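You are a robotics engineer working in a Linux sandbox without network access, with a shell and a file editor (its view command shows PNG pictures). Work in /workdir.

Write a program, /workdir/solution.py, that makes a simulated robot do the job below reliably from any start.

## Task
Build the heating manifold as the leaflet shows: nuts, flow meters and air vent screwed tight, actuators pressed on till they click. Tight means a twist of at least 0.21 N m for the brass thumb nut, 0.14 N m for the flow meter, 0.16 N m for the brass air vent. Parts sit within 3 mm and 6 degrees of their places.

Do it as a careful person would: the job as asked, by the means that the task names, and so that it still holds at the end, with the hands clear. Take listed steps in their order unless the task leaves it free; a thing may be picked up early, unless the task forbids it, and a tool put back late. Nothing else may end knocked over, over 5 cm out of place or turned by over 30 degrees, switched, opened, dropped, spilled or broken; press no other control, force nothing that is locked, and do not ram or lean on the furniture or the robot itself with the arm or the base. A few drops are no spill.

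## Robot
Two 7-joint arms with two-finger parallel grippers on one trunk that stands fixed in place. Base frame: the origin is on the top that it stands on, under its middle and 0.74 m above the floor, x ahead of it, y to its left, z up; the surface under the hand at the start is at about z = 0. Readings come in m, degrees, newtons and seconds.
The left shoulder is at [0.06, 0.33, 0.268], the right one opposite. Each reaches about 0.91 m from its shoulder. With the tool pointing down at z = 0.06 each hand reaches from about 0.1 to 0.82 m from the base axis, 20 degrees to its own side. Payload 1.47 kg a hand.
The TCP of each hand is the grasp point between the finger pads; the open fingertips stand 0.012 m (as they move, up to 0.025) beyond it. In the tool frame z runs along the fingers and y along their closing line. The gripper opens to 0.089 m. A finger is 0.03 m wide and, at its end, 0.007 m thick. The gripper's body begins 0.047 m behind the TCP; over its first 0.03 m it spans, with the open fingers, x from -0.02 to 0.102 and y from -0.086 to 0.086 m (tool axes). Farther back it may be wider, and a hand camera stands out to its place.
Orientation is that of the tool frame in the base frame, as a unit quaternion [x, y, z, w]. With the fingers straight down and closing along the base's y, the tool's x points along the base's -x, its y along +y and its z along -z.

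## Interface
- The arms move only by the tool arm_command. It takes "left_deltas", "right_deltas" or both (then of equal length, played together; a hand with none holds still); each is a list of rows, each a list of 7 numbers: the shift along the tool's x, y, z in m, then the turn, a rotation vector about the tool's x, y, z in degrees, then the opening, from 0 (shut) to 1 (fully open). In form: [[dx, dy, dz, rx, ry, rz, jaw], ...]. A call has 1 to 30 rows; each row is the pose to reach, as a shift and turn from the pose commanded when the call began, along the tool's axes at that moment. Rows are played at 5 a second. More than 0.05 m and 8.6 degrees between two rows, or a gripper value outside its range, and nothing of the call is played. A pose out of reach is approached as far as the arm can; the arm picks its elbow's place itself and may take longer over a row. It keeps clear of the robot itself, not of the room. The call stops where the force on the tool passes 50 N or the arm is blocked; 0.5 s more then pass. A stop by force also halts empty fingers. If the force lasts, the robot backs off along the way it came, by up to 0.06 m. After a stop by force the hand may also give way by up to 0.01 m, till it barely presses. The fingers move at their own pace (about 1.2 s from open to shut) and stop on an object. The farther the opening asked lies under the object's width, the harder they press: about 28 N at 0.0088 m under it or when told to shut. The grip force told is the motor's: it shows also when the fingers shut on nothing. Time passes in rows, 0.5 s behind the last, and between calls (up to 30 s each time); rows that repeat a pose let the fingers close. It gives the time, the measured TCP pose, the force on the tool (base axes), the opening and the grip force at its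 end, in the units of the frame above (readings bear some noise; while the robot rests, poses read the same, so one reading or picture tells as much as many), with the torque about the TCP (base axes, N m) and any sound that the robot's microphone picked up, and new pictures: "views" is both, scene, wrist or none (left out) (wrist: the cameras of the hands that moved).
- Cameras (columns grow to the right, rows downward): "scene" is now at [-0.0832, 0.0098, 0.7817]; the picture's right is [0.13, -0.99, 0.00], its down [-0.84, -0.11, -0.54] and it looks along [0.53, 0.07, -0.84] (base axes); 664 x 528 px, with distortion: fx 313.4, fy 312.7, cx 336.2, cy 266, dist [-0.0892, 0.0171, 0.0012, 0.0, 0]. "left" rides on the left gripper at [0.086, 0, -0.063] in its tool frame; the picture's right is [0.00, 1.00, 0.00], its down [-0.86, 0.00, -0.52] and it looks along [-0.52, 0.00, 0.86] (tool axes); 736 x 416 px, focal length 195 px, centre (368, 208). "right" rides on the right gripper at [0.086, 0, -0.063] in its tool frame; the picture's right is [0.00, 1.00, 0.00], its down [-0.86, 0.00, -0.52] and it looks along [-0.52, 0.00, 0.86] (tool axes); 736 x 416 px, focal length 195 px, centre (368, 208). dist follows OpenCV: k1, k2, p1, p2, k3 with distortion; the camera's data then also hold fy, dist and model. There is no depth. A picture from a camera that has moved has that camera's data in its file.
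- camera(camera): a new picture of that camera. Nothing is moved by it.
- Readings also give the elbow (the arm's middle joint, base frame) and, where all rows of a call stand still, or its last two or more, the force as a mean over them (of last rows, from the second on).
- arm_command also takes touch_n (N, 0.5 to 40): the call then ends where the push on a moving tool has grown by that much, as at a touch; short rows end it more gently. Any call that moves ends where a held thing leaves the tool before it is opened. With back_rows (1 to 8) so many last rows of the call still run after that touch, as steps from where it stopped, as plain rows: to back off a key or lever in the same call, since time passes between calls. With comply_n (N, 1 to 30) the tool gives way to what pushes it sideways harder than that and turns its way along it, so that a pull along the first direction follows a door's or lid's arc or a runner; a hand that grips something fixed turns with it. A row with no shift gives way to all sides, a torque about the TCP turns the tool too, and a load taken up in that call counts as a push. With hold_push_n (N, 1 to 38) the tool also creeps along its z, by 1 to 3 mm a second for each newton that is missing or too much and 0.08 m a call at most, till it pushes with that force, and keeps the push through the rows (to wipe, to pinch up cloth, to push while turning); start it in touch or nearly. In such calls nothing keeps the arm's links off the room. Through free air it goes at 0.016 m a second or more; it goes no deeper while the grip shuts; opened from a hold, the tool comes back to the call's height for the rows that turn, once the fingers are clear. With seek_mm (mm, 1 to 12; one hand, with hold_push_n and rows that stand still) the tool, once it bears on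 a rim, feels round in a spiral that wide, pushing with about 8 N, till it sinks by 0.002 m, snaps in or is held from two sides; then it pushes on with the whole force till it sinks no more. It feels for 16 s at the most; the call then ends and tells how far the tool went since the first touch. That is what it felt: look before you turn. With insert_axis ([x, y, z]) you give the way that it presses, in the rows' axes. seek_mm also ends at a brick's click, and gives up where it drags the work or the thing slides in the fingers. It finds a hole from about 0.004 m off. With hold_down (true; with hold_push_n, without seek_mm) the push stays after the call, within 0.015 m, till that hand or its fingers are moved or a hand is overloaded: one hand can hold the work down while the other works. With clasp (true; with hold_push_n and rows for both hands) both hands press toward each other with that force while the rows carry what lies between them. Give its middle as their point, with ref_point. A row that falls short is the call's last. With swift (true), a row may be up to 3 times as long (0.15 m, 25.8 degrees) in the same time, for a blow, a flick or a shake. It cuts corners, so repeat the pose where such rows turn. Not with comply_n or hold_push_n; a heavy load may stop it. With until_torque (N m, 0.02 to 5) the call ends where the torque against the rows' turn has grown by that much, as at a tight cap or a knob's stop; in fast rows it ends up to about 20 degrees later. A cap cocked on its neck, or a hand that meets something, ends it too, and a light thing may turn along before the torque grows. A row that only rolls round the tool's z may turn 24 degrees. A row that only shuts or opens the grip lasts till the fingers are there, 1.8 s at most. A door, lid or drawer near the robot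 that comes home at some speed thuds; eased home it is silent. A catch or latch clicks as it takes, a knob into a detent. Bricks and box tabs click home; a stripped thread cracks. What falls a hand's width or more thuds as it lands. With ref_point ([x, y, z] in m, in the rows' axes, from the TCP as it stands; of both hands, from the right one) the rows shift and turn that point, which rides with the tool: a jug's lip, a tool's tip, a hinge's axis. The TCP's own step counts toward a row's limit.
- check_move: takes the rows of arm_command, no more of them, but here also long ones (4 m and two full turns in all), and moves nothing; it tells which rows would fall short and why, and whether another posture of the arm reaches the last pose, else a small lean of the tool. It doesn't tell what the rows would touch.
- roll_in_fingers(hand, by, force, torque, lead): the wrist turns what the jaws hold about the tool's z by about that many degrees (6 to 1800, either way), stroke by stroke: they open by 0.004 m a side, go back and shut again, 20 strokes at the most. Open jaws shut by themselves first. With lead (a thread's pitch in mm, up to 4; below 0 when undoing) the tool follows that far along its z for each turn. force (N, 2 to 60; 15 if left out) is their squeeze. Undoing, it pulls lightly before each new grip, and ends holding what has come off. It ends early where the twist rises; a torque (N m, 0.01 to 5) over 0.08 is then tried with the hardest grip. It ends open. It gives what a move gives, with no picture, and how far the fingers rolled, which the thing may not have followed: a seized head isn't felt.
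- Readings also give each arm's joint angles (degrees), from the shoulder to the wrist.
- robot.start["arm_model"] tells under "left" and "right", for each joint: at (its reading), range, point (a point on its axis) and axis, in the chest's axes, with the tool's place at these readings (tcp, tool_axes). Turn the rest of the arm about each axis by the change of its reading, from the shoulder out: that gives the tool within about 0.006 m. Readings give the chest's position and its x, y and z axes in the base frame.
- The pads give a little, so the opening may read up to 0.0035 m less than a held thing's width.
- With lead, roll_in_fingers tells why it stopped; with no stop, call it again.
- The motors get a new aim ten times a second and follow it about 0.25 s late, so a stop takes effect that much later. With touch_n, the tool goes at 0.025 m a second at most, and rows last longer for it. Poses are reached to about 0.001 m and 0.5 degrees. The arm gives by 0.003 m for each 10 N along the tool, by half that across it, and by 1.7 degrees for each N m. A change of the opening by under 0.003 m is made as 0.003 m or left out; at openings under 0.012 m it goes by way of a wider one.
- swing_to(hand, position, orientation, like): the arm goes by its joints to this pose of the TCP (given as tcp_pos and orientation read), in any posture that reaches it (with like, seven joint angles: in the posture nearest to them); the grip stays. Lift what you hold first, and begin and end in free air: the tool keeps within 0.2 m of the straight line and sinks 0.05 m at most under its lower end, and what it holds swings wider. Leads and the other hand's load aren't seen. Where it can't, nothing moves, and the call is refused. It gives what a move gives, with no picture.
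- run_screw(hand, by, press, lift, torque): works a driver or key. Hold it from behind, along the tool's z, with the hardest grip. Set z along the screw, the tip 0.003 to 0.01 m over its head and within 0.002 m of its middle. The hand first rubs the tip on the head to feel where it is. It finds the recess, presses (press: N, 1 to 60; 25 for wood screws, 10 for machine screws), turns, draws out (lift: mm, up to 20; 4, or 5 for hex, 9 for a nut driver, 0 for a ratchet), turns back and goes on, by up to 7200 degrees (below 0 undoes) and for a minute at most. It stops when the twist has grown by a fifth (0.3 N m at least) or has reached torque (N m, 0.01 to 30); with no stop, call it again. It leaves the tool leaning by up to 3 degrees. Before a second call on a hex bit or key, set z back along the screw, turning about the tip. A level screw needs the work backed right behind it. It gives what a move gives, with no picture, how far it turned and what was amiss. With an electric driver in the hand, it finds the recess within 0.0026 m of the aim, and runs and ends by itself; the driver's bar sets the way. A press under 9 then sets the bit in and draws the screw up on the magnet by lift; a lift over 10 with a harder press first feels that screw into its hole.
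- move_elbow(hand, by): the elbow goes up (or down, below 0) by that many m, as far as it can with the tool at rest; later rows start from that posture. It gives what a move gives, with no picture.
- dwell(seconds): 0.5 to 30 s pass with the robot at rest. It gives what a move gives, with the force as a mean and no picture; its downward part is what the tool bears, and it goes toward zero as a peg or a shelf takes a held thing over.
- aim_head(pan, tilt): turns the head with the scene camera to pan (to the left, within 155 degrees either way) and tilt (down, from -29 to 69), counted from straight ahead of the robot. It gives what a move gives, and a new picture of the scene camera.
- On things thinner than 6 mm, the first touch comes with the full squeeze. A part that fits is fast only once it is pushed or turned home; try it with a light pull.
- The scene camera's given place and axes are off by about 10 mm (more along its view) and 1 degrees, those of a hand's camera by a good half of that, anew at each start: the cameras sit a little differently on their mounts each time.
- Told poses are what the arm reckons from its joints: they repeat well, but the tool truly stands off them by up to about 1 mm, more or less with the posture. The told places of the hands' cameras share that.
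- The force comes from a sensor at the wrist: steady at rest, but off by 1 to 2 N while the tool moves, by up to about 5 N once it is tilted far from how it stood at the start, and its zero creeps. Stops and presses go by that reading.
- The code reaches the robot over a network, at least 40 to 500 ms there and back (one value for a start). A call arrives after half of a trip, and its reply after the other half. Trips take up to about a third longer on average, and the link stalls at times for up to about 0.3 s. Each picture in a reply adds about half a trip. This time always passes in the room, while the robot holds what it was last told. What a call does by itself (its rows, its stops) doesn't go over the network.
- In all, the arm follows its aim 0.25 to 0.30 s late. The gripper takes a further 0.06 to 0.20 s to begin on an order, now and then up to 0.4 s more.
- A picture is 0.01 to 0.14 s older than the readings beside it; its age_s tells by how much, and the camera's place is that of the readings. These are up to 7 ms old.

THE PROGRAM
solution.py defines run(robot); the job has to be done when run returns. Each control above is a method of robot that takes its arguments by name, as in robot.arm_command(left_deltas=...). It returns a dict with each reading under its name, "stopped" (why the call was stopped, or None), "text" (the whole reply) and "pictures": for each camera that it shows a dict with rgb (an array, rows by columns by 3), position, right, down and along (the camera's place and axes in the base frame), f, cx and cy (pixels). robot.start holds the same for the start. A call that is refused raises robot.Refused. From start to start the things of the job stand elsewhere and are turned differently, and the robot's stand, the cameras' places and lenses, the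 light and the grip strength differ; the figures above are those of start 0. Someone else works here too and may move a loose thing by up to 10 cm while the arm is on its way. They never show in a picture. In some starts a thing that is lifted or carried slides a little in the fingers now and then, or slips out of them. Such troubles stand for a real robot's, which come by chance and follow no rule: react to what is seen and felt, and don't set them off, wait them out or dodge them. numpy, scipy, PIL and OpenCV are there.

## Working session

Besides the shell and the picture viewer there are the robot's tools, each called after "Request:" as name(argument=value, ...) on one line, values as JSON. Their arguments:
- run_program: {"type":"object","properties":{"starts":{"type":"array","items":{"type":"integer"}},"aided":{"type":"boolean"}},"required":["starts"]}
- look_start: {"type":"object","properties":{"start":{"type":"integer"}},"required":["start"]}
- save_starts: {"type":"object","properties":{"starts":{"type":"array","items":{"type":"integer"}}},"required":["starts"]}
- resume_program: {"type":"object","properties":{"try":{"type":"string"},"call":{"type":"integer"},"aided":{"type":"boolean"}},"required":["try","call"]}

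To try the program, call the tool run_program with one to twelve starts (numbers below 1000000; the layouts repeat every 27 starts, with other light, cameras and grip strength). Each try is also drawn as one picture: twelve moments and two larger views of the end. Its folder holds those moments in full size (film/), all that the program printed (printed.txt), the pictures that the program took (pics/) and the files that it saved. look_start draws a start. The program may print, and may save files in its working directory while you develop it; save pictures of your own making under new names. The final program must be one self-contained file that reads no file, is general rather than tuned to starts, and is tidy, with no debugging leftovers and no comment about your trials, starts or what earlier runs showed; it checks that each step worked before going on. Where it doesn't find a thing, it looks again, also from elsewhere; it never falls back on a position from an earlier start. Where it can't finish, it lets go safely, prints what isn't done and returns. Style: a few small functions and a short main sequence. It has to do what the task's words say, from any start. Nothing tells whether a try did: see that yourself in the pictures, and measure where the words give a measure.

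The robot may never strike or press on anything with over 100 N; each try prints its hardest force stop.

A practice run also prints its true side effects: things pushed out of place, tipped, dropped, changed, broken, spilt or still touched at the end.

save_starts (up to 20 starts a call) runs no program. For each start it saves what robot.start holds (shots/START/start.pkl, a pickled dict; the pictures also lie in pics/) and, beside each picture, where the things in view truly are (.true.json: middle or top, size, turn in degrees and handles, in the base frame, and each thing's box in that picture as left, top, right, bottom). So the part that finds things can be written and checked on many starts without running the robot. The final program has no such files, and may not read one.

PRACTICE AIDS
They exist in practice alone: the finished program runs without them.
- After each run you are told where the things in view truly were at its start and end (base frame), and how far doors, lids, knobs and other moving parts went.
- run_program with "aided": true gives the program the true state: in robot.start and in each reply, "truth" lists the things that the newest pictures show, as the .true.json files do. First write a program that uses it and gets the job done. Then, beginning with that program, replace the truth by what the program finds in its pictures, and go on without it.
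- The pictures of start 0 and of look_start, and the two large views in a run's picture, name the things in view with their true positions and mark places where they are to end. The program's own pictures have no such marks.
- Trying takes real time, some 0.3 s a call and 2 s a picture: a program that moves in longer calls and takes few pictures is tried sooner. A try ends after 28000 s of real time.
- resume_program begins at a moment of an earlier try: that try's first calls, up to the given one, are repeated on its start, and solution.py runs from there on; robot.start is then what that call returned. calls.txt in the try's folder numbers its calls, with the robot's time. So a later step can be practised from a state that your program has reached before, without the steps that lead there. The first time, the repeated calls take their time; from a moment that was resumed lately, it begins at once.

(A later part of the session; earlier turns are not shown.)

```bash
cd /workdir && cat dev/p5_work.py
```

```text
# ---------------------------------------------------------------- looking and handling

def note(*words):
    pass


def eye_at(x, y, z, heading, lean):
    """The tool pose that puts the camera at this place."""
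    R = pointing_down(heading, lean)
    return Pose(np.array([x, y, z]) - R @ CAMERA.p, R)


def views_around(arm, centre):
    """Tool poses from which the base, standing at the centre, is seen from four sides."""
    sides = (-0.12, 0, 0.3, 0, 0), (-0.02, 0.08, 0.21, -90, 12), (0.04, 0, 0.26, -180, 18), (-0.02, -0.08, 0.2, -270, 18)
    return [eye_at(centre[0] + x, centre[1] + arm.sign * y, z, heading * arm.sign, lean) for x, y, z, heading, lean in sides]


class Cell:
    """Both arms at the bench."""

    def __init__(self, robot):
        self.arms = [Arm(robot, "left"), Arm(robot, "right")]
        self.bench, self.busy, self.astray, self.rolled = None, self.arms[0], set(), {}

    def other(self, arm):
        return self.arms[arm is self.arms[0]]

    def go(self, arm, goal):
        """The nook between the robot's post and the other shoulder is entered and left from the front, without rising."""
        nooks = [pose for pose in (arm.aim, goal) if pose.p[0] < 0.16 and arm.sign * pose.p[1] < 0]
        for stop in [pose.shifted(X * (0.17 - pose.p[0])) for pose in nooks if len(nooks) == 1] + [goal]:
            arm.travel(stop, clear_height(self.bench, arm, stop) if self.bench else 0.3)

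    def park(self, arm):
        if not arm.parked():
            self.go(arm, arm.home)

    def use(self, arm):
        self.park(self.other(arm))
        self.busy = arm
        return arm

    # ------------------------------------------------------------ looking

    def calibrate(self, shift):
        """Each hand camera looks at the base from four sides; returns these pictures."""
        taken, bases, centre = [], [], np.array([0.4, 0.02])
        for arm in self.arms:
            pictures, arm.mount = [], Pose()
            for side in range(4):
                self.use(arm).travel(views_around(arm, centre + shift)[side], 0.0)
                pictures.append(arm.look())
                centre = rough_base(pictures[0]).pose.p[:2]
            arm.mount, base, miss = calibrate(pictures)
            note(arm.side, "base", base.p / MM, np.degrees(rotvec(base.R)[2]), "miss", miss, arm.mount.p / MM)
            if miss > 0.8:
                raise Trouble("the base was not seen clearly")
            for picture in pictures:
                picture.camera = picture.told @ arm.mount
            taken += pictures
            bases.append(base)
        self.bench = Bench(bases[0].nudged(bases[0].step_to(bases[1]) / 2))
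        return taken

    def survey(self, shift, pictures=()):
        """Looks over the whole bench for the loose parts anew. A strap on its back is kept in mind, as only touch tells that."""
        pictures = list(pictures)
        for arm in (self.busy, self.other(self.busy)):
            for x, y, heading in ((0.17, 0.09, 0), (0.27, 0.27, -90), (0.17, 0.5, -45), (0.33, 0.44, -90), (0.5, 0.45, -90), (0.47, 0.25, -90)):
                view = eye_at(x + shift, arm.sign * y + shift, 0.27, heading * arm.sign, 12)
                if arm.strain(view) is not None:
                    self.use(arm).travel(view, 0.22)
                    pictures.append(arm.look())
        self.bench.loose = [thing for thing in self.bench.loose if thing.kind == "strap" and thing.pose.axis[2] < -0.5]
        for picture in pictures:
            picture.explain(self.bench.assembly)
        self.search(pictures, self.bench.low, self.bench.high)
        self.bench.doubted = []
        note("found", *(seen(thing) for thing in self.bench.loose), self.bench.missing(self.arms))

    def search(self, pictures, low, high):
        """Looks in the pictures for the parts whose places are not known: on the bench and, after a drop, on the assembly."""
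        bench, centre = self.bench, self.bench.base.pose.p[:2]
        low, high = np.maximum(low, bench.low), np.minimum(high, bench.high)
        near, far = np.maximum(low, centre - (0.11, 0.18)), np.minimum(high, centre + (0.11, 0.18))
        for bars, cell in ((True, 6 * MM), (False, 3 * MM)):
            while (high > low + 0.03).all() and (wanted := {kind: n for kind, n in bench.missing(self.arms).items() if (kind in BARS) == bars}):
                surveys = [Survey(pictures, bench.others(), low, high, bench.floors, cell)]
                if self.astray & set(wanted) and (far > near + 0.03).all():
                    surveys.append(AssemblySurvey(pictures, bench.fixed + bench.loose, near, far, cell))
                found = find(wanted, surveys, pictures, bench.others(), bench.ground, self.astray)
                bench.loose += found
                if not found:
                    break

    def look_around(self, arm, shift):
        """Pictures of the assembly from four sides."""
        arm.opening, pictures = FULL_OPEN, []
        for view in views_around(arm, self.bench.base.pose.p + shift):
            view = view.shifted(Z * max(0.02, lift_needed(self.bench, hand_for(view, FULL_OPEN, 0))))
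            if arm.strain(view) is not None:
                self.go(arm, view)
                pictures.append(arm.look())
        return pictures

    def look_at(self, arm, thing, tool):
        """Two close pictures of a thing, on the way to this pose of the tool."""
        arm.opening, pictures = FULL_OPEN, []
        for view in plan_views(self.bench, arm, thing, tool):
            self.go(arm, view)
            pictures.append(arm.look())
        return pictures

    def refresh(self, pictures, centre, reach):
        """Brings the loose parts around the centre up to date; someone may have moved them."""
        bench = self.bench
        for picture in pictures:
            picture.explain(bench.assembly)
        for old in sorted(bench.loose, key=lambda thing: thing.distance(centre)):
            others, distance = bench.others(old), old.distance(centre)
            clear = distance < 0.1 and all(picture.shows(old.corners, others).mean() > 0.7 for picture in pictures)
            if distance <= 0 or clear and (distance < 0.06 or merit(old, pictures, others) < 0):
                new = polished(old, pictures, others, bench.ground)
                bench.loose.remove(old)
                if merit(new, pictures, others) > 0:
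                    bench.loose.append(new)
                else:
                    note("gone", seen(old), likeness(new, pictures, others))
        self.search(pictures, centre[:2] - reach, centre[:2] + reach)

    def track(self, pictures, near, *others):
        """Finds where the assembly stands now, as its plate is loose on the mat."""
        bench = self.bench
        things = [bench.base, *([thing for thing in bench.mounted.values() if thing.distance(near) < 0.06] or bench.mounted.values())]
        motion = displacement(things, pictures, [*others, *bench.others(*things)], Pose(near))
        for thing in bench.assembly:
            thing.pose = motion @ thing.pose
        note("track", (motion(near) - near)[:2] / MM, np.degrees(rotvec(motion.R)[2]), "base", bench.base.pose.p[:2] / MM,
             *(likeness(thing, pictures, bench.others(thing)) for thing in things[:3]))

    # ------------------------------------------------------------ handling

    def pick(self, kinds):
        """Takes the easiest loose part of these kinds, or a thing that is in its way; returns the arm that holds it."""
        bench = self.bench
        for turn in range(4):
            if not (wanted := bench.due(kinds)):
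                break
            thing, plan = plan_next(bench, wanted, self.arms)
            if not plan:
                if thing := self.look_closer(wanted[turn % len(wanted)]):
                    self.push(thing)
                continue
            arm = self.use(plan[1])
            pictures = self.look_at(arm, thing, thing.pose @ plan[2].pose)
            record("look", thing, arm)
            self.refresh(pictures, thing.middle, 0.15 + thing.shape.reach)
            for same in bench.loose:
                if same.kind == thing.kind and np.linalg.norm(same.middle - thing.middle) < 0.025:
                    if (now := plan_pick(bench, same, [arm])) and (turn or now[0] < plan[0] + 60):
                        self.take(same, *now)
                        return arm
        raise Trouble(f"no {' or '.join(kinds)} was found that can be taken")

    def look_closer(self, thing):
        """Has a close look at a thing that cannot be gripped; returns it as it is seen now, if that is still so."""
        arm = self.use(self.arms[int(thing.middle[1] < 0)])
        self.refresh(self.look_at(arm, thing, plan_overhead(arm, thing.middle + Z * 0.05)), thing.middle, 0.15)
        near = [same for same in self.bench.loose if same.kind == thing.kind and np.linalg.norm(same.middle - thing.middle) < 0.025]
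        return next((same for same in near if not plan_pick(self.bench, same, self.arms)), None)

    def push(self, thing):
        """Pushes a thing towards the open. One that cannot be got at is doubted, and the part is sought elsewhere."""
        if not (plan := plan_push(self.bench, thing, self.arms)):
            self.bench.loose.remove(thing)
            self.bench.doubted.append(thing)
            raise Trouble(f"the {thing.kind} cannot be got at")
        arm, begin, end = plan
        self.use(arm).opening = 0.0
        self.go(arm, begin.back(0.05))
        if arm.feel(begin, 5) < 3 * MM:
            arm.feel(end, 10)
        note("push", seen(thing), (arm.pose.p - begin.p) / MM)
        arm.failed.append(begin)
        arm.play(arm.line(arm.aim.back(0.04), 0.01))
        self.refresh(self.look_at(arm, thing, begin), thing.middle, 0.15)

    def take(self, thing, cost, arm, grasp, spare):
        tool = thing.pose @ grasp.pose
        note("take", seen(thing), arm.side, "tilt", round(angle(tool.axis, -Z)), "cost", round(cost), "fits", int(grasp.fits), "spare", spare / MM)
        arm.opening = min(grasp.width + spare, FULL_OPEN)
        self.go(arm, tool.back(0.055))
        self.bench.loose.remove(thing)
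        unloaded = arm.force[2]
        self.close_on(arm, thing, grasp)
        arm.move(arm.aim.shifted(Z * 0.008), 0.004)
        if unloaded - arm.force[2] > (13 if thing.kind in BARS else 6):
            arm.failed.append(tool)
            arm.feel(arm.aim.shifted(Z * -0.008), 20)
            arm.let_go()
            raise Trouble(f"the {thing.kind} is caught on something")
        arm.move(arm.aim.shifted(Z * 0.02).back(0.04), 0.02)
        self.check_hold(arm, arm.look())

    def close_on(self, arm, thing, grasp):
        tool = thing.pose @ grasp.pose
        short = arm.feel(tool, 7)
        if short < grasp.leeway + 2 * MM:
            arm.grip(grasp.width - 0.011)
            if abs(arm.width - grasp.width + 0.5 * MM) < (6 if not grasp.fits else 4.4 if thing.kind in BARS else 3) * MM:
                miss = tool.local(arm.pose.p) * [1, 0, 1]
                arm.held, arm.grasp, arm.held_width = thing.at((grasp.pose @ Pose(miss)).inv()), grasp, arm.width
                arm.hanging = arm.downward()
                return
        arm.failed.append(tool)
        note("short", short / MM, "width", arm.width / MM, grasp.width / MM)
        raise Trouble(f"the fingers did not close on the {thing.kind}")

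    def check_hold(self, arm, picture):
        """Looks whether the part has slid in the fingers, in one of the ways that it has hung since the last look, or swivelled."""
        thing, ways = arm.held.at(picture.tool @ arm.held.pose), (arm.hanging, unit(arm.hanging + arm.downward()), arm.downward())
        slips = [(way * by * MM, 0) for way in ways for by in range(19)]
        slips += [(Z * by * MM, way * turn) for by in (0, 3, 6, 9) for way in (-1, 1) for turn in range(6, 46, 3) if thing.kind not in ROUND]
        scores = joint_likeness([thing], [picture], [], [picture.tool @ Pose(slide, spin(Y, turn)) @ picture.tool.inv() for slide, turn in slips])
        scores -= [60 * np.linalg.norm(slide) * bool(turn) for slide, turn in slips]
        slide, turn = slips[scores.argmax()]
        slid = scores.max() > scores[[np.linalg.norm(slide) < 3.5 * MM and not turn for slide, turn in slips]].max() + 0.25
        record("hold", thing, arm)
        note("hold", seen(thing), likeness(thing, [picture]), arm.width / MM, *(["SLID", slide / MM, turn, scores.max() - scores[0]] * int(slid)))
        if slid:
            arm.held.pose = Pose(0.8 * slide, spin(Y, turn)) @ arm.held.pose
        if slid and turn:
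            thing = fit(thing.at(picture.tool @ arm.held.pose), [picture], [], (0.003, 0.0005, 0.003, 0.005, 0.05, 0.005), axes=picture.tool.R)
            arm.held.pose = picture.tool.inv() @ thing.pose
        arm.hanging = arm.downward()

    def hand_over(self, giver):
        """Passes the part to the other hand, so that it is held in a way from which it can be mounted."""
        taker = self.other(giver)
        grasp, pose = plan_handover(self.bench, giver, taker)
        self.go(giver, pose @ giver.held.pose.inv())
        taker.opening = min(grasp.width + 0.016, FULL_OPEN)
        taker.travel((pose @ grasp.pose).back(0.07), taker.aim.p[2])
        taker.move((pose @ grasp.pose).back(0.04))
        pictures, hands = [giver.look(), taker.look()], [hand_for(arm.pose, arm.width, 0) for arm in self.arms]
        giver.take_stock()
        self.check_hold(giver, pictures[0])
        expected = giver.held.at(giver.pose @ giver.held.pose)
        record("pass", expected, giver)
        swing = min(0.06, 0.002 / expected.shape.reach)
        thing = settle(expected, pictures, hands, (0.002, 0.0005, 0.002, 0.005, swing, 0.005), giver.pose.R)
        thing = fit(thing, pictures, hands, (0.002, 0.001, 0.002, 0.005, swing, 0.005), (3, 2, 2), giver.pose.R)
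        note("pass", seen(expected), "->", seen(thing), likeness(thing, pictures, hands))
        taker.move((thing.pose @ grasp.pose).back(0.04))
        self.close_on(taker, thing, grasp)
        giver.let_go(0.016, 0.08)
        self.use(taker)
        self.check_hold(taker, taker.look())
        return taker

    def fetch(self, kinds):
        """Clears the site and gets a part of these kinds into a hand, ready to be mounted; returns that arm."""
        for _ in range(7):
            arm = next((arm for arm in self.arms if arm.held), None) or self.pick(kinds)
            checkpoint(self, "p")
            if arm.held.kind in kinds and not any(map(self.bench.in_the_way, self.bench.loose)):
                if arm.grasp.fits:
                    return arm
                if passable(arm.held.kind, arm.grasp):
                    return self.hand_over(arm)
            self.lay_down(arm)
        raise Trouble(f"no good hold was had on a {' or '.join(kinds)}")

    def lay_down(self, arm):
        thing = plan_laying_down(self.bench, self.use(arm))
        tool = thing.pose @ arm.held.pose.inv()
        self.go(arm, tool.shifted(Z * 0.025))
        arm.feel(tool.shifted(Z * -0.008), 4, 0.002)
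        self.bench.loose.append(at_rest(thing, self.bench.ground))
        arm.let_go()
        note("laid down", seen(thing))

    def empty_hands(self):
        """Brings the hands into the clear, and lays down what they hold."""
        for arm in self.arms:
            arm.take_stock()
        for arm in sorted(self.arms, key=lambda arm: bool(arm.held)):
            if arm.held and not self.other(arm).held:
                arm.rise(0.055)
                self.lay_down(arm)
            elif not arm.parked():
                arm.held = None
                arm.grip(arm.width + 0.012)
                arm.play(arm.line(arm.aim.back(0.04), 0.02))

    def recover(self, shift):
        """After a mishap: empties the hands, and looks for what has gone astray, where it happened and around the assembly."""
        bench, spot = self.bench, np.r_[self.busy.pose.p[:2], 0.02]
        self.empty_hands()
        if missing := bench.missing(self.arms):
            self.astray.update(missing)
            arm = self.use(self.busy)
            pictures = self.look_at(arm, Thing("nut", Pose(spot)), plan_overhead(arm, spot + Z * 0.05))
            if not bench.on_plate(spot, 0.05):
                self.refresh(pictures, spot, 0.2)
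            if bench.missing(self.arms):
                around = self.look_around(arm, shift)
                self.track(around, bench.base.middle)
                record("around", bench.base, arm)
                self.refresh(pictures + around, spot, 1.0)
                note("around", *(seen(thing) for thing in bench.loose if thing.kind in missing), bench.missing(self.arms))
```

```bash
cd /workdir && cat dev/p4_plan.py
```

```text
# ---------------------------------------------------------------- grasps

# Where round parts can be held: the height on their axis, their width there, how far the fingertips should pass that
# place and how far at least, the least and greatest slant of the tool (0 is from the part's top, 90 from its side), and
# how far that place may lie off the middle of the pads. A part is mounted from the first of its holds.
HOLDS = {
    "nut": [(9.7, 28, 5, -0.5, 0, 180, 10)],
    "collar": [(6.5, 30.6, 4.5, -2.5, 0, 180, 10)],
    "meter": [(21, 19, 4, 2, 0, 25, 0), (0, 25, 9, 4, 60, 120, 0), (7, 25, 9, 2, 25, 180, 10), (32, 19, 7, 3, 50, 110, 0),
              (49, 14, 6, 2, 50, 130, 10)],
    "vent": [(39, 30, 8, 4, 0, 25, 0), (12, 30, 12, 5, 60, 120, 0), (28, 30, 12, 3, 25, 180, 10), (44, 30, 12, 3, 50, 130, 0)],
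    "actuator": [(38, 42, 9, 4, 0, 25, 0), (10, 42, 14, 5, 60, 120, 0), (22, 42, 14, 3, 25, 180, 10), (38, 42, 14, 3, 50, 130, 0)],
    "red thermometer": [(26, 36, 6, -1, 0, 180, 10), (6, 7, 7, 5, 150, 180, 0)],
}
HOLDS["blue thermometer"] = HOLDS["red thermometer"]
DOWN = pointing_down(0)


class Grasp:
    """The tool's pose in a part's frame. `fits` says that the part can be mounted from it, `cost` how awkward it is."""

    def __init__(self, point, R, width, bite, least, fits, cost):
        self.pose = Pose(np.array(point) * MM - R[:, 2] * (fingertip(width * MM) - bite * MM), R)
        self.width, self.leeway, self.fits, self.cost = width * MM, (bite - least) * MM, fits, cost
        self.sideways = R[2, 2] > -0.6

    def shallower(self, by):
        other = copy.copy(self)
        other.pose, other.leeway, other.cost = self.pose.back(by), self.leeway - by, self.cost + 4 * by / MM
        other.fits = self.fits and (other.leeway > 2 * MM or by < 0.5 * MM)
        return other


def grasps(kind, up, fitting=False):
    """The ways to hold a part, or only those that it can be mounted from; `up` is given in the part's frame."""
    found = round_grasps(kind, up, fitting) if kind in ROUND else beam_grasps(kind)
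    return [grasp for grasp in found if grasp.fits or not fitting]


def round_grasps(kind, up, fitting):
    lean, facing = round(angle(up, Z)), np.degrees(np.arctan2(up[1], up[0]))
    slants = {0, 12, 24} if fitting else {0, 180} | {lean + more for more in (-42, -33, -24, -12, 0, 12, 24, 33, 42)}
    length = SHAPES[kind].corners[:, 2].max() / MM
    flat = length < 35
    steepest = 54 if "thermometer" in kind else 25 if fitting or lean < 8 or not flat else -1
    for rank, (height, width, bite, least, low, high, off) in enumerate(HOLDS[kind]):
        for slant, roll, flip in itertools.product(slants, range(0, 360, 15), (0, 180)):
            R = spin(Z, facing + roll) @ spin(Y, slant) @ DOWN @ spin(Z, flip)
            if low <= slant <= high and not (flip and slant in (0, 180)) and (R[:, 2] @ up < -0.69 or fitting):
                for aside in {0, -off, off}:
                    fits = slant <= steepest and not rank and not aside
                    cost = 1.3 * slant if fits else 25 * rank + flip / 9 + abs(aside) + 0.3 * abs(slant - 90 * (not flat))
                    cost += 1.2 * max(0, slant - 48) * (kind in RINGS)
                    yield Grasp(Z * height + R[:, 0] * aside, R, width, bite, least, fits, cost)
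    for roll, flip in itertools.product(range(0, 360, 10), (0, 180)) if not flat else ():
        yield Grasp(Z * length / 2, spin(Z, facing + roll) @ spin(X, 90) @ spin(Z, flip), length, 9, 2, False, 90)


def beam_grasps(kind):
    if kind == "strap":
        holds = [(x, 5, roll, 0, 20, 5.5, -1) for x in range(-60, 61, 15) for roll in (0, 180)]
        holds += [(x, 5, roll, 0, 10, 7, 3) for x in (-30, 30) for roll in (-90, 90)]
    else:
        holds = [(x, 0, roll, 0, 32, 10, -4) for x in range(-45, 46, 15) for roll in (0, 180)]
        holds += [(0, 25, 0, turn, 16 if kind == "red bar" else 25, 4.5, 1.5) for turn in (0, 90)]
        holds += [(x, -3.5, roll, 0, 69, 13, 5) for x in (0, -12, 12, -25, 25) for roll in (-90, 90)]
    for (x, z, roll, turn, width, bite, least), slant, flip in itertools.product(holds, (0, -15, 15, -28, 28, -40, 40), (0, 180)):
        R = spin(X, roll) @ spin(Z, turn) @ spin(Y, slant) @ DOWN @ spin(Z, flip)
        fits = roll == 0 and abs(slant) < 30 and abs(x) < 50
        yield Grasp([x, 0, z], R, width, bite, least, fits, 0.7 * abs(x) + abs(slant) + 120 * (z > 20))


def hand_for(tool, width, spare):
    return Thing("hand", tool, hand_shape(round(width, 3), round(min(width + spare, FULL_OPEN), 3)))


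def gap_between(mover, points):
    """How near the points come to the moving thing, up to 20 mm."""
    points = points[np.linalg.norm(points - mover.middle, axis=1) < mover.shape.reach + 20 * MM]
    return mover.distance(points).min(initial=20 * MM)


class Bench:
    """What is known of the bench: the fixed things, the base, and the parts, loose or mounted (by their seats)."""

    def __init__(self, base):
        self.origin, self.base, self.robot = base, Thing("base", base), Thing("robot", Pose())
        self.loose, self.doubted, self.mounted, self.fast = [], [], {}, set()
        self.fixed = [self.robot, Thing("fixtures", base), Thing("leaflet", base @ Pose([0.127, 0, -0.006], spin(Y, 30)))]
        self.low, self.high = np.array([0.0, base.p[1] - 0.59]), base.p[:2] + [0.27, 0.59]

    def on_plate(self, points, margin=0.0):
        return (np.abs(self.base.pose.local(points)[..., :2]) < np.array([0.085, 0.15]) + margin).all(-1)

    def ground(self, points, margin=0.0):
        x, y, _ = np.moveaxis(self.origin.local(points), -1, 0)
        on_mat = (x > -0.2 - margin) & (np.abs(y) < 0.43 + margin)
        return np.select([self.on_plate(points, margin), on_mat, np.abs(y) < 0.573 + margin], [PLATE_TOP, MAT_TOP, 0.0], -MM)

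    def floors(self, grid):
        ground = self.ground(grid)
        return [(z, ground == z) for z in np.unique(ground) if z >= 0]

    def in_the_way(self, thing):
        """Whether a loose thing lies on the plate, or where the ends of the bars stand out over it."""
        x, y, _ = np.abs(self.base.pose.local(thing.corners)).T
        return self.on_plate(thing.middle) or ((x < 0.072) & (y < 0.166)).any()

    def due(self, kinds):
        """The loose things that may be taken next for a part of these kinds; what lies in the way comes first."""
        blocking = list(filter(self.in_the_way, self.loose))
        return [thing for thing in blocking if thing.kind not in kinds] or blocking or [thing for thing in self.loose if thing.kind in kinds]

    def mount(self, seat, lengthwise=0.0):
        """Notes that a part is on this seat: at its final place if it is fast, else where it rests."""
        place = self.place_of(seat, JOINTS[seat.kind].rest * (seat not in self.fast))
        self.mounted[seat] = Thing(seat.kind, place @ Pose(X * lengthwise))
        self.mounted[seat].mounted = True

    def unmount(self, seat, *loose):
        del self.mounted[seat]
        self.fast.discard(seat)
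        self.loose += loose

    @property
    def assembly(self):
        return [self.base, *self.mounted.values()]

    def place_of(self, seat, above=0.0):
        """The pose of a part on this seat, or so many mm above it."""
        support = next(thing for thing in self.assembly if thing.kind == seat.support)
        return support.pose @ Pose(np.array([seat.x, seat.y, seat.z + above]) * MM, spin(Z, seat.turn))

    def others(self, *but):
        return [thing for thing in self.fixed + self.assembly + self.loose + self.doubted if thing not in but]

    def obstacles(self, near, reach, *but):
        points = np.vstack([thing.corners for thing in self.others(*but)])
        return points[np.linalg.norm((points - near)[:, :2], axis=1) < reach]

    def headroom(self, thing):
        corners = thing.corners
        return (corners[:, 2] - self.ground(corners, 3 * MM)).min()

    def missing(self, arms=()):
        known = self.loose + self.assembly + [arm.held for arm in arms if arm.held]
        counts = {kind: count - sum(thing.kind == kind for thing in known) for kind, count in PARTS.items()}
        return {kind: count for kind, count in counts.items() if count > 0}


def cheapest(options, *surcharges):
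    """Yields the (cost, ...) options, cheapest first. Each surcharge is worked out only when needed; None rules an option out."""
    queue = [(option[0], k, 0) for k, option in enumerate(options)]
    heapq.heapify(queue)
    while queue:
        cost, k, stage = heapq.heappop(queue)
        if stage == len(surcharges):
            yield (cost, *options[k][1:])
        elif (extra := surcharges[stage](*options[k][1:])) is not None:
            heapq.heappush(queue, (cost + extra, k, stage + 1))


def crowding(gap):
    """The cost of passing this near to something; None where it would be pushed hard."""
    return None if gap < -1.5 * MM else 2.2 * max(0.0, 6 - gap / MM) ** 2


def plan_pick(bench, thing, arms, *but):
    """The best (cost, arm, grasp, spare opening) to take a loose thing with, or None."""
    points, options = bench.obstacles(thing.middle, 0.25, thing, *but), []
    for full, spare in itertools.product(grasps(thing.kind, thing.pose.R[2]), (0.016, 0.009)):
        tool = thing.pose @ full.pose
        tilt, half = angle(tool.axis, -Z), full.width / 2
        if tilt < (60 if thing.kind in BARS else 46):
            tips = tool([[x * MM, y, fingertip(full.width)] for x in range(-15, 16, 5) for y in np.outer((-1, 1), (half, half + spare / 2 + 7 * MM)).flat])
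            grasp = full.shallower(max(0.0, (bench.ground(tips, 3 * MM) + 1.8 * MM - tips[:, 2]).max() / -tool.axis[2]))
            tool = thing.pose @ grasp.pose
            for arm in arms if grasp.leeway >= 0 and clear_of_robot(tool) else ():
                if arm.kinematics.within_reach(tool):
                    options.append((grasp.cost + tilt + arm.effort(tool) + 70 * (not grasp.fits) + 12 * (spare < 0.01), arm, grasp, spare))

    def awkwardness(arm, grasp, spare):
        hand = hand_for(thing.pose @ grasp.pose, grasp.width, spare)
        return crowding(gap_between(hand, points)) if bench.headroom(hand) > MM else None

    def detour(arm, grasp, _):
        if (strain := arm.strain(thing.pose @ grasp.pose, 0.07)) is not None:
            return strain + 60 * (grasp.sideways and not grasp.fits and not passable(thing.kind, grasp))

    return next(cheapest(options, awkwardness, detour), None)


def plan_next(bench, wanted, arms):
    """Which loose thing to take, and its plan: the easiest of the wanted ones, or a neighbour that hems one of them in."""
    options = [(plan[0], thing, plan) for thing in wanted if (plan := plan_pick(bench, thing, arms))]
    if all(cost > 240 for cost, _, _ in options):
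        for thing, other in itertools.product(wanted, bench.loose):
            if other not in wanted and thing.distance(other.corners).min() < 0.03:
                if (freed := plan_pick(bench, thing, arms, other)) and (plan := plan_pick(bench, other, arms)):
                    options.append((freed[0] + 0.3 * plan[0] + 70, other, plan))
    return min(options, key=lambda option: option[0], default=(0, None, None))[1:]


def plan_push(bench, thing, arms):
    """For a thing that cannot be gripped where it lies: the arm, and where its shut fingers begin and end a push; or None."""
    points, options = bench.obstacles(thing.middle, 0.3), []
    inward = (bench.origin([-0.15, 0, 0]) - thing.middle) * [1, 1, 0]
    for veer, heading, lean, arm in itertools.product(range(-80, 81, 20), range(0, 360, 30), (0, -20, 20, -35), arms):
        way, R = unit(spin(Z, veer) @ inward), pointing_down(heading, lean)
        behind = next(by for by in np.arange(0.02, 0.3, 0.002) if thing.distance(thing.middle - by * way) > 0.022)
        begin = Pose(thing.middle - behind * way - fingertip(0) * R[:, 2], R)
        if clear_of_robot(begin) and arm.kinematics.within_reach(begin):
            options.append((abs(veer) + abs(lean) + 30 * abs(R[:, 0] @ way) + arm.effort(begin), arm, begin, 0.06 * way))

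    def low(begin, stroke):
        room = min(bench.headroom(hand_for(pose, 0, 0)) for pose in (begin, begin.shifted(stroke)))
        return begin.shifted(Z * (2.5 * MM - room))

    room = lambda arm, begin, stroke: crowding(gap_between(hand_for(low(begin, stroke), 0, 0), points))
    for _, arm, begin, stroke in cheapest(options, room, lambda arm, begin, stroke: arm.strain(low(begin, stroke), 0.06),
                                          lambda arm, begin, stroke: arm.strain(low(begin, stroke).shifted(stroke), 0.04)):
        return arm, low(begin, stroke), low(begin, stroke).shifted(stroke)
    return None


def plan_approach(bench, arm, place, tool, width, turns, *but):
    """Of the given turns of a part about its axis at this place, the pose that suits the hand best; `tool` is in the part's frame."""
    points, options = bench.obstacles(place.p, 0.25, *but), []
    for turn in turns:
        goal = place @ Pose(R=spin(Z, turn))
        options.append((arm.effort(goal @ tool), goal))

    def awkwardness(goal):
        hand = hand_for(goal @ tool, width, 0.010)
        return crowding(gap_between(hand, points)) if bench.headroom(hand) > MM else None

    for _, goal in cheapest(options, awkwardness, lambda goal: arm.strain(goal @ tool, 0.06)):
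        return goal
    raise Trouble(f"there is no room for the {arm.side} hand")


def plan_laying_down(bench, arm):
    """A pose for the held part on the mat, in the open and near the middle. A ring is set down as upright as may be, to fall flat."""
    points, ring, options = bench.obstacles(bench.origin.p, 1), arm.held.kind in RINGS, []
    spots, taken = bench.origin([[x, y, 0.03] for x in np.arange(-0.165, 0.07, 0.02) for y in np.arange(-0.4, 0.41, 0.02)]), cKDTree(points[:, :2])
    for heading, lean in itertools.product(range(0, 360, 45 if ring else 15), range(-44, 45, 11) if ring else [0]):
        thing = arm.held.at(Pose(R=pointing_down(heading, lean)) @ arm.held.pose)
        footprint = (thing.corners - thing.middle)[::len(thing.corners) // 40, :2]
        room = taken.query(spots[:, None, :2] + footprint)[0].min(1)
        costs = 1500 * np.maximum(0, 0.06 - room) + 40 * np.abs(spots[:, 1]) + 1000 * bench.on_plate(spots)
        for k in np.argsort(costs)[:12]:
            laid = (lowered if ring else at_rest)(thing.moved(shift=spots[k] - thing.middle), bench.ground)
            slant = 3 * max(15, angle(laid.pose.axis, Z)) * ring + abs(lean)
            options.append((costs[k] + slant + arm.effort(laid.pose @ arm.held.pose.inv()), laid))

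    def awkwardness(thing):
        hand = hand_for(thing.pose @ arm.held.pose.inv(), arm.width, 0.012)
        cost = crowding(min(gap_between(hand, points), gap_between(thing, points) - 4 * MM))
        return (500 if cost is None else cost) + 1000 * bench.in_the_way(thing) + 1000 * (bench.headroom(hand) < -2 * MM)

    for _, thing in cheapest(options, awkwardness, lambda thing: arm.strain(thing.pose @ arm.held.pose.inv(), 0.06)):
        return thing
    raise Trouble(f"there is no room to lay the {arm.held.kind} down")


def taking_grasps(kind, giving, width):
    """The grasps, best first, from which a part can be mounted and that leave room for the hand that gives it."""
    points = hand_for(giving, width, 0.012).corners
    options = [(grasp.cost + 20 * abs(grasp.pose.R[:, 1] @ giving.R[:, 1]), grasp) for grasp in grasps(kind, -giving.axis, True)]
    options = sorted(options, key=lambda option: option[0])[:120]
    room = lambda grasp: crowding(gap_between(hand_for(grasp.pose, grasp.width, 0.014), points) + 1.5 * MM)
    return (grasp for cost, grasp in cheapest(options, room) if cost < 90)


def passable(kind, grasp):
    return grasp.sideways and kind not in RINGS and next(taking_grasps(kind, grasp.pose, grasp.width), None) is not None


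def plan_handover(bench, giver, taker):
    """The taker's grasp, and the part's pose in the air where both hands can meet."""
    part, giving, options = giver.held, hand_for(giver.held.pose.inv(), giver.width, 0.012), []
    for rank, grasp in enumerate(itertools.islice(taking_grasps(part.kind, giving.pose, giver.width), 6)):
        between = unit(grasp.pose.axis - giving.pose.axis)
        below = grasp.pose.axis + giving.pose.axis
        below = unit(below if np.linalg.norm(below) > 0.3 else np.cross(between, giving.pose.R[:, 1]))
        axes = np.array([np.cross(between, below), between, below])
        movers = [part.at(Pose()), giving, hand_for(grasp.pose, grasp.width, 0.014)]
        for roll, x in itertools.product((0, -15, 15, -30, 30, 180), (0.27, 0.33, 0.40)):
            R = spin(Y, roll) @ np.diag([-giver.sign, giver.sign, -1.0]) @ axes
            options.append((4 * rank + abs(roll) / 4 + 60 * x, grasp, Pose([x, 0, 0.12] - R @ (grasp.pose.p + giving.pose.p) / 2, R), movers))

    def raised(pose, movers):
        return pose.shifted(Z * max(lift_needed(bench, mover.at(pose @ mover.pose)) for mover in movers))

    def strain(grasp, pose, movers):
        pose = raised(pose, movers)
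        costs = giver.strain(pose @ giving.pose, 0.08), taker.strain(pose @ grasp.pose, 0.07)
        return None if None in costs else sum(costs)

    for _, grasp, pose, movers in cheapest(options, strain):
        return grasp, raised(pose, movers)
    raise Trouble(f"the {part.kind} cannot be passed to the other hand")


def lift_needed(bench, mover, *but):
    """How far the thing has to rise to stand well clear over everything beneath it."""
    corners = mover.corners
    points = bench.obstacles(mover.middle, mover.shape.reach + 0.02, bench.robot, *but)
    cells = lambda p: (np.floor(p[:, :2] / 0.015) @ [1000, 1]).astype(int) + 100000
    tops = np.full(200000, PLATE_TOP)
    for offset in (dx + dy for dx in (-1000, 0, 1000) for dy in (-1, 0, 1)):
        np.maximum.at(tops, cells(points) + offset, points[:, 2])
    return max(0.0, (tops[cells(corners)] + 0.02 - corners[:, 2]).max())


def clear_height(bench, arm, goal):
    """How high the TCP has to pass for the hand and its load to stay over everything on the way to the goal."""
    if np.linalg.norm((goal.p - arm.aim.p)[:2]) < 0.02 and np.linalg.norm(rotvec(arm.aim.R.T @ goal.R)) < 0.3:
        return 0.0
    sweep = np.vstack([arm.bulk() @ pose.R.T for pose in (arm.aim, goal)])
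    low = sweep[sweep[:, 2] < sweep[:, 2].min() + 0.08]
    way = cKDTree([pose.p[:2] for pose in arm.through(*arm.route(goal))])
    points = bench.obstacles(goal.p, 2, bench.robot)
    beneath = way.query(points[:, :2])[0] < np.linalg.norm(low[:, :2], axis=1).max() + 0.02
    return points[beneath, 2].max(initial=PLATE_TOP) + 0.025 - low[:, 2].min()


def plan_overhead(arm, point, headings=range(0, 360, 15)):
    """A pose in which the hand points down at the point, turned as little as may be."""
    poses = [(lean, Pose(point, pointing_down(heading, lean))) for heading in headings for lean in (0, -25, 25)]
    for _, pose in cheapest([(arm.effort(pose) + abs(lean), pose) for lean, pose in poses], lambda pose: arm.strain(pose.back(0.1))):
        return pose.back(0.03)
    return arm.aim


def plan_views(bench, arm, thing, tool):
    """Two tool poses to look at the thing from: one to a side of the way to the grasp (a beam is seen abreast), one on it."""
    upright, along = turn_onto(tool.axis, -Z) @ tool.R, thing.pose.R[:, 0]
    beam = thing.kind in BARS or stranded(thing) and not thing.mounted
    abreast = [pointing_down(np.degrees(np.arctan2(along[1], along[0])) + turn) for turn in (-90, 90) if beam]
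    abreast.sort(key=lambda R: arm.effort(Pose(tool.p, R)) + (arm.strain(Pose(tool.p, R).back(0.1)) or 0))

    def first_reached(offsets, *preferred):
        for R, (x, y) in itertools.product((*preferred, upright, tool.R), offsets):
            view = Pose(thing.middle + R @ [x, y, -0.1], R)
            view = view.shifted(Z * lift_needed(bench, hand_for(view, FULL_OPEN, 0)))
            if arm.strain(view) is not None:
                return [view]
        return []

    aside = first_reached([(-0.1, 0), (-0.05, 0.08), (-0.05, -0.08), (0.05, 0), (0, 0.05), (0, -0.05)], *abreast)
    return aside + (first_reached([(0, 0)]) or [tool.back(0.07)])
```

```bash
cd /workdir && cat dev/p0_head.py && cat tmp/inj.py && cat tmp/mk.py && cat tmp/clean.py && cat dev/harness.py
```

```text
"""Builds the heating manifold of the leaflet with two arms, guided by the hand cameras."""
import collections
import contextlib
import copy
import functools
import heapq
import itertools

import cv2
import numpy as np
from scipy.spatial import cKDTree
from scipy.spatial.transform import Rotation

MM = 0.001
X, Y, Z = np.eye(3)
FULL_OPEN = 0.0888


class Trouble(Exception):
    """A step did not work out; whoever catches this looks again and tries anew."""


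# ---------------------------------------------------------------- poses

def unit(v):
    return v / (np.linalg.norm(v, axis=-1, keepdims=True) + 1e-12)


def spin(axis, degrees):
    return cv2.Rodrigues(unit(np.asarray(axis, float)) * np.radians(degrees))[0]


def rotvec(R):
    return Rotation.from_matrix(R).as_rotvec()


def angle(a, b):
    return np.degrees(np.arccos(np.clip(unit(a) @ unit(b), -1, 1)))


def turn_onto(a, b):
    """The shortest turn that takes direction a to direction b."""
    axis = np.cross(a, b)
    if np.linalg.norm(axis) < 1e-9:
        axis = np.cross(a, X if abs(unit(a)[0]) < 0.9 else Y)
    return spin(axis, angle(a, b))


class Pose:
    def __init__(self, p=(0, 0, 0), R=np.eye(3)):
        self.p, self.R = np.array(p, float), np.array(R, float)

    def __matmul__(self, other):
        return Pose(self.p + self.R @ other.p, self.R @ other.R)

    def __call__(self, points):
        return np.asarray(points) @ self.R.T + self.p

    def inv(self):
        return Pose(-self.R.T @ self.p, self.R.T)

    def local(self, points):
        return (np.asarray(points) - self.p) @ self.R

    def shifted(self, by):
        return Pose(self.p + by, self.R)

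    def nudged(self, step):
        """Shifted by step[:3] and turned by the rotation vector step[3:], both in its own axes."""
        return self @ Pose(step[:3], cv2.Rodrigues(np.array(step[3:], float))[0])

    def back(self, by):
        return self.shifted(-by * self.axis)

    def step_to(self, other):
        return np.r_[self.local(other.p), rotvec(self.R.T @ other.R)]

    @property
    def axis(self):
        return self.R[:, 2]


def pointing_down(heading, lean=0.0):
    """Tool axes. At heading 0 the camera is on the robot's side; a lean above 0 lowers the camera."""
    return spin(Z, heading) @ spin(Y, -lean).T @ np.diag([-1.0, 1.0, -1.0])


# practice only: lets parts fall over the base to exercise the recovery
_play, _init, CELLS = Arm.play, Cell.__init__, []
def _cell(self, robot):
    _init(self, robot); CELLS.append(self)
Cell.__init__ = _cell
import os, zlib
DICE = np.random.default_rng(zlib.crc32(os.getcwd().encode()))
PLAN = {}
def _inject(self, poses, **options):
    if self.held and not options and len(poses) > 3 and PLAN.get(self.held.kind) and not CELLS[0].other(self).held and self.grasp.fits:
        over = [k for k, p in enumerate(poses[:-1]) if CELLS[0].bench.on_plate(p.p, 0.0) and p.p[2] > 0.11]
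        if over and PLAN[self.held.kind].pop():
            _play(self, poses[:DICE.choice(over) + 1])
            held, opening = self.held, self.opening
            note("INJECT", held.kind, self.pose.p / MM)
            self.held, self.opening = None, self.width + 0.02
            _play(self, [self.aim])
            self.held, self.opening = held, opening
            _play(self, [self.aim])
            note("INJECT FAILED")
    return _play(self, poses, **options)
Arm.play = _inject
def early(robot):
    PLAN.update({'red bar': [DICE.random() < .45], 'blue bar': [DICE.random() < .45], 'strap': [True, False, True]})
    del LEAFLET[2:]
    run(robot)
def late(robot):
    for kind in DICE.choice(['nut', 'meter', 'collar', 'vent', 'actuator', 'red thermometer'], 3, replace=False):
        PLAN[kind] = [True] + [False] * int(DICE.integers(PARTS[kind]))
    run(robot)
"""mk.py [run step] [entry extra-file]: writes the dev wrapper solution.py"""
import sys
a=sys.argv[1:]
res=',resume=(%r,%r)'%(a[0],a[1]) if a and a[0]!='-' else ''
ex=',%r,open(%r).read()'%(a[2],'/workdir/'+a[3]) if len(a)>2 else ''
open('/workdir/solution.py','w').write("import sys;sys.path.insert(0,'/workdir/dev')\nimport harness\ndef run(robot): harness.launch(robot%s%s)\n"%(ex,res))
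"""writes the self-contained solution.py: the built source without the development hooks"""
import sys,ast,re;sys.path.insert(0,'/workdir/dev')
import build
src=build.source();lines=src.split('\n');drop=set()
for node in ast.walk(ast.parse(src)):
    hook=isinstance(node,ast.Expr) and isinstance(node.value,ast.Call) and getattr(node.value.func,'id','') in('note','record','checkpoint')
    if hook: drop|=set(range(node.lineno-1,node.end_lineno))
    if isinstance(node,ast.FunctionDef) and node.name in('note','tail'): drop|=set(range(node.lineno-1,node.end_lineno+2))
s='\n'.join(l for k,l in enumerate(lines) if k not in drop)
def sub(a,b):
    global s
    assert s.count(a)==1,(a,s.count(a));s=s.replace(a,b)
s=re.sub(r'( +)else:\n(?!\1 )','',s)
sub('        if not restore(cell):\n    ','')
sub('remaining(LEAFLET)','LEAFLET')
compile(s,'solution.py','exec')
for w in('note(','seen(','record(','checkpoint','restore','remaining','tail('): assert w not in s,w
open(sys.argv[1] if sys.argv[1:] else '/workdir/solution.py','w').write(s);print(len(s.split('\n')),'lines')
import builtins,symtable
g={};exec(compile(s,'s','exec'),g)
def walk(t):
    for x in t.get_symbols():
        if t.get_name()!='top' and x.is_global() and x.is_referenced() and x.get_name() not in g and not hasattr(builtins,x.get_name()): print('UNDEFINED',x.get_name(),t.get_name())
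    for c in t.get_children(): walk(c)
walk(symtable.symtable(s,'s','exec'))
"""development wrapper: runs the built source with call logging and notes"""
import sys,time,traceback,pickle,numpy as np
sys.path.insert(0,'/workdir/dev')
from rec import Rec
import build
NAMES={'red bar':'red flow bar','blue bar':'blue return bar','strap':'clamp strap','collar':'red lock collar','nut':'brass thumb nut','meter':'flow meter','vent':'brass air vent','actuator':'white actuator'}
def launch(robot,entry='run',extra='',resume=None):
    src=build.source()+extra;open('src.py','w').write(src)
    g={'__name__':'sol'};exec(compile(src,'src.py','exec'),g)
    robot=Rec(robot);f=open('notes.txt','w');rf=open('records.pkl','wb')
    def fmt(w):
        if isinstance(w,(np.ndarray,tuple)):
            try: a=np.ravel(w).astype(float);return str(np.round(a,2 if np.abs(a).max()<2 else 1).tolist()).replace(' ','')
            except Exception: pass
        return '%.3g'%w if isinstance(w,float) else str(w).replace('\n',' | ')
    def note(*words): f.write('[%d %.0fs] '%(robot.n,robot.time)+' '.join(map(fmt,words))+'\n');f.flush()
    def seen(t):
        tilt=g['angle'](t.pose.axis,g['Z']);out='%s(%d,%d,%d|%d)'%(t.kind,*np.round(t.middle*1000),round(tilt))
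        ts=[u for u in robot.truth if u['name']==NAMES.get(t.kind,t.kind) and np.linalg.norm(u['centre']-t.middle)<0.03]
        if ts:
            u=min(ts,key=lambda u:np.linalg.norm(u['centre']-t.middle));mid=(t.corners.min(0)+t.corners.max(0))/2 if False else t.middle
            out+='{%.1f,%.1f,%.1f|%d}'%(*((u['centre']-mid)*1000),round(u['tilt']-tilt))
        return out
    P=lambda q:(q.p,q.R);T=lambda ts:[(t.kind,*P(t.pose)) for t in ts]
    def snapshot(cell):
        b=cell.bench
        return dict(n=robot.n,model=robot.start['arm_model'],chest=robot.start['chest position'],origin=P(b.origin),base=P(b.base.pose),loose=T(b.loose),
            mounted={tuple(s):T([t])[0] for s,t in b.mounted.items()},busy=cell.arms.index(cell.busy),dropped=set(cell.astray),done=[tuple(s) for s in b.fast],rolled={tuple(s):r for s,r in cell.rolled.items()},
            arms=[dict(mount=P(a.mount),opening=a.opening,width=a.width,held=a.held and (a.held.kind,*P(a.held.pose),a.held_width,dict(vars(a.grasp),pose=P(a.grasp.pose)))) for a in cell.arms])
    cur=[0];DONE=[[]];CELL=[None]
    def record(label,thing,arm):
        pickle.dump(dict(snapshot(CELL[0]),label=label,thing=T([thing])[0],side=arm.side,index=robot.index),rf);rf.flush()
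    def checkpoint(cell,k):
        if isinstance(k,int): note('=== step',len(cell.bench.fast))
        pickle.dump(snapshot(cell),open('state_%d.pkl'%robot.n,'wb'))
    st=pickle.load(open('/workdir/runs/%s/state_%s.pkl'%resume,'rb')) if resume else None
    if st: robot.start=dict(robot.start,arm_model=st['model']);robot.start['chest position']=st['chest'];robot.n=st['n']
    def remaining(steps): return [s for s in steps if not set(s)<=CELL[0].bench.fast]
    def restore(cell):
        CELL[0]=cell
        if not st: return False
        load(g,cell,st)
        return True
    g.update(remaining=remaining,checkpoint=checkpoint,restore=restore,note=note,seen=seen,record=record,ROBOT=robot)
    try: g[entry](robot)
    except Exception:
        note('EXC',traceback.format_exc());print(traceback.format_exc()[-200:])
    note('end real %.0f cpu %.0f'%(time.time()-robot.t0,time.process_time()))
def load(g,cell,st):
    Pose,Thing=g['Pose'],g['Thing'];b=cell.bench=g['Bench'](Pose(*st['origin']));b.base.pose=Pose(*st['base'])
    b.loose=[Thing(k,Pose(p,R)) for k,p,R in st['loose']];b.mounted={g['Seat'](*s):Thing(k,Pose(p,R)) for s,(k,p,R) in st['mounted'].items()}
    for a,d in zip(cell.arms,st['arms']):
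        a.mount=Pose(*d['mount']);a.opening=d['opening'];h=d['held'];a.held,a.held_width,a.grasp=(Thing(h[0],Pose(h[1],h[2])),h[3],g['Grasp'].__new__(g['Grasp'])) if h else (None,0,None)
        if h: vars(a.grasp).update(h[4],pose=Pose(*h[4]['pose']))
    if cell.arms: cell.busy=cell.arms[st['busy']]
    cell.astray=st['dropped'] if isinstance(st['dropped'],set) else set(g['PARTS']) if st['dropped'] else set();b.fast={g['Seat'](*s) for s in st['done']};cell.rolled={s:0. for s in b.mounted};cell.rolled.update({g['Seat'](*s):r for s,r in st.get('rolled',{}).items()})
    for t in b.mounted.values(): t.mounted=True
```

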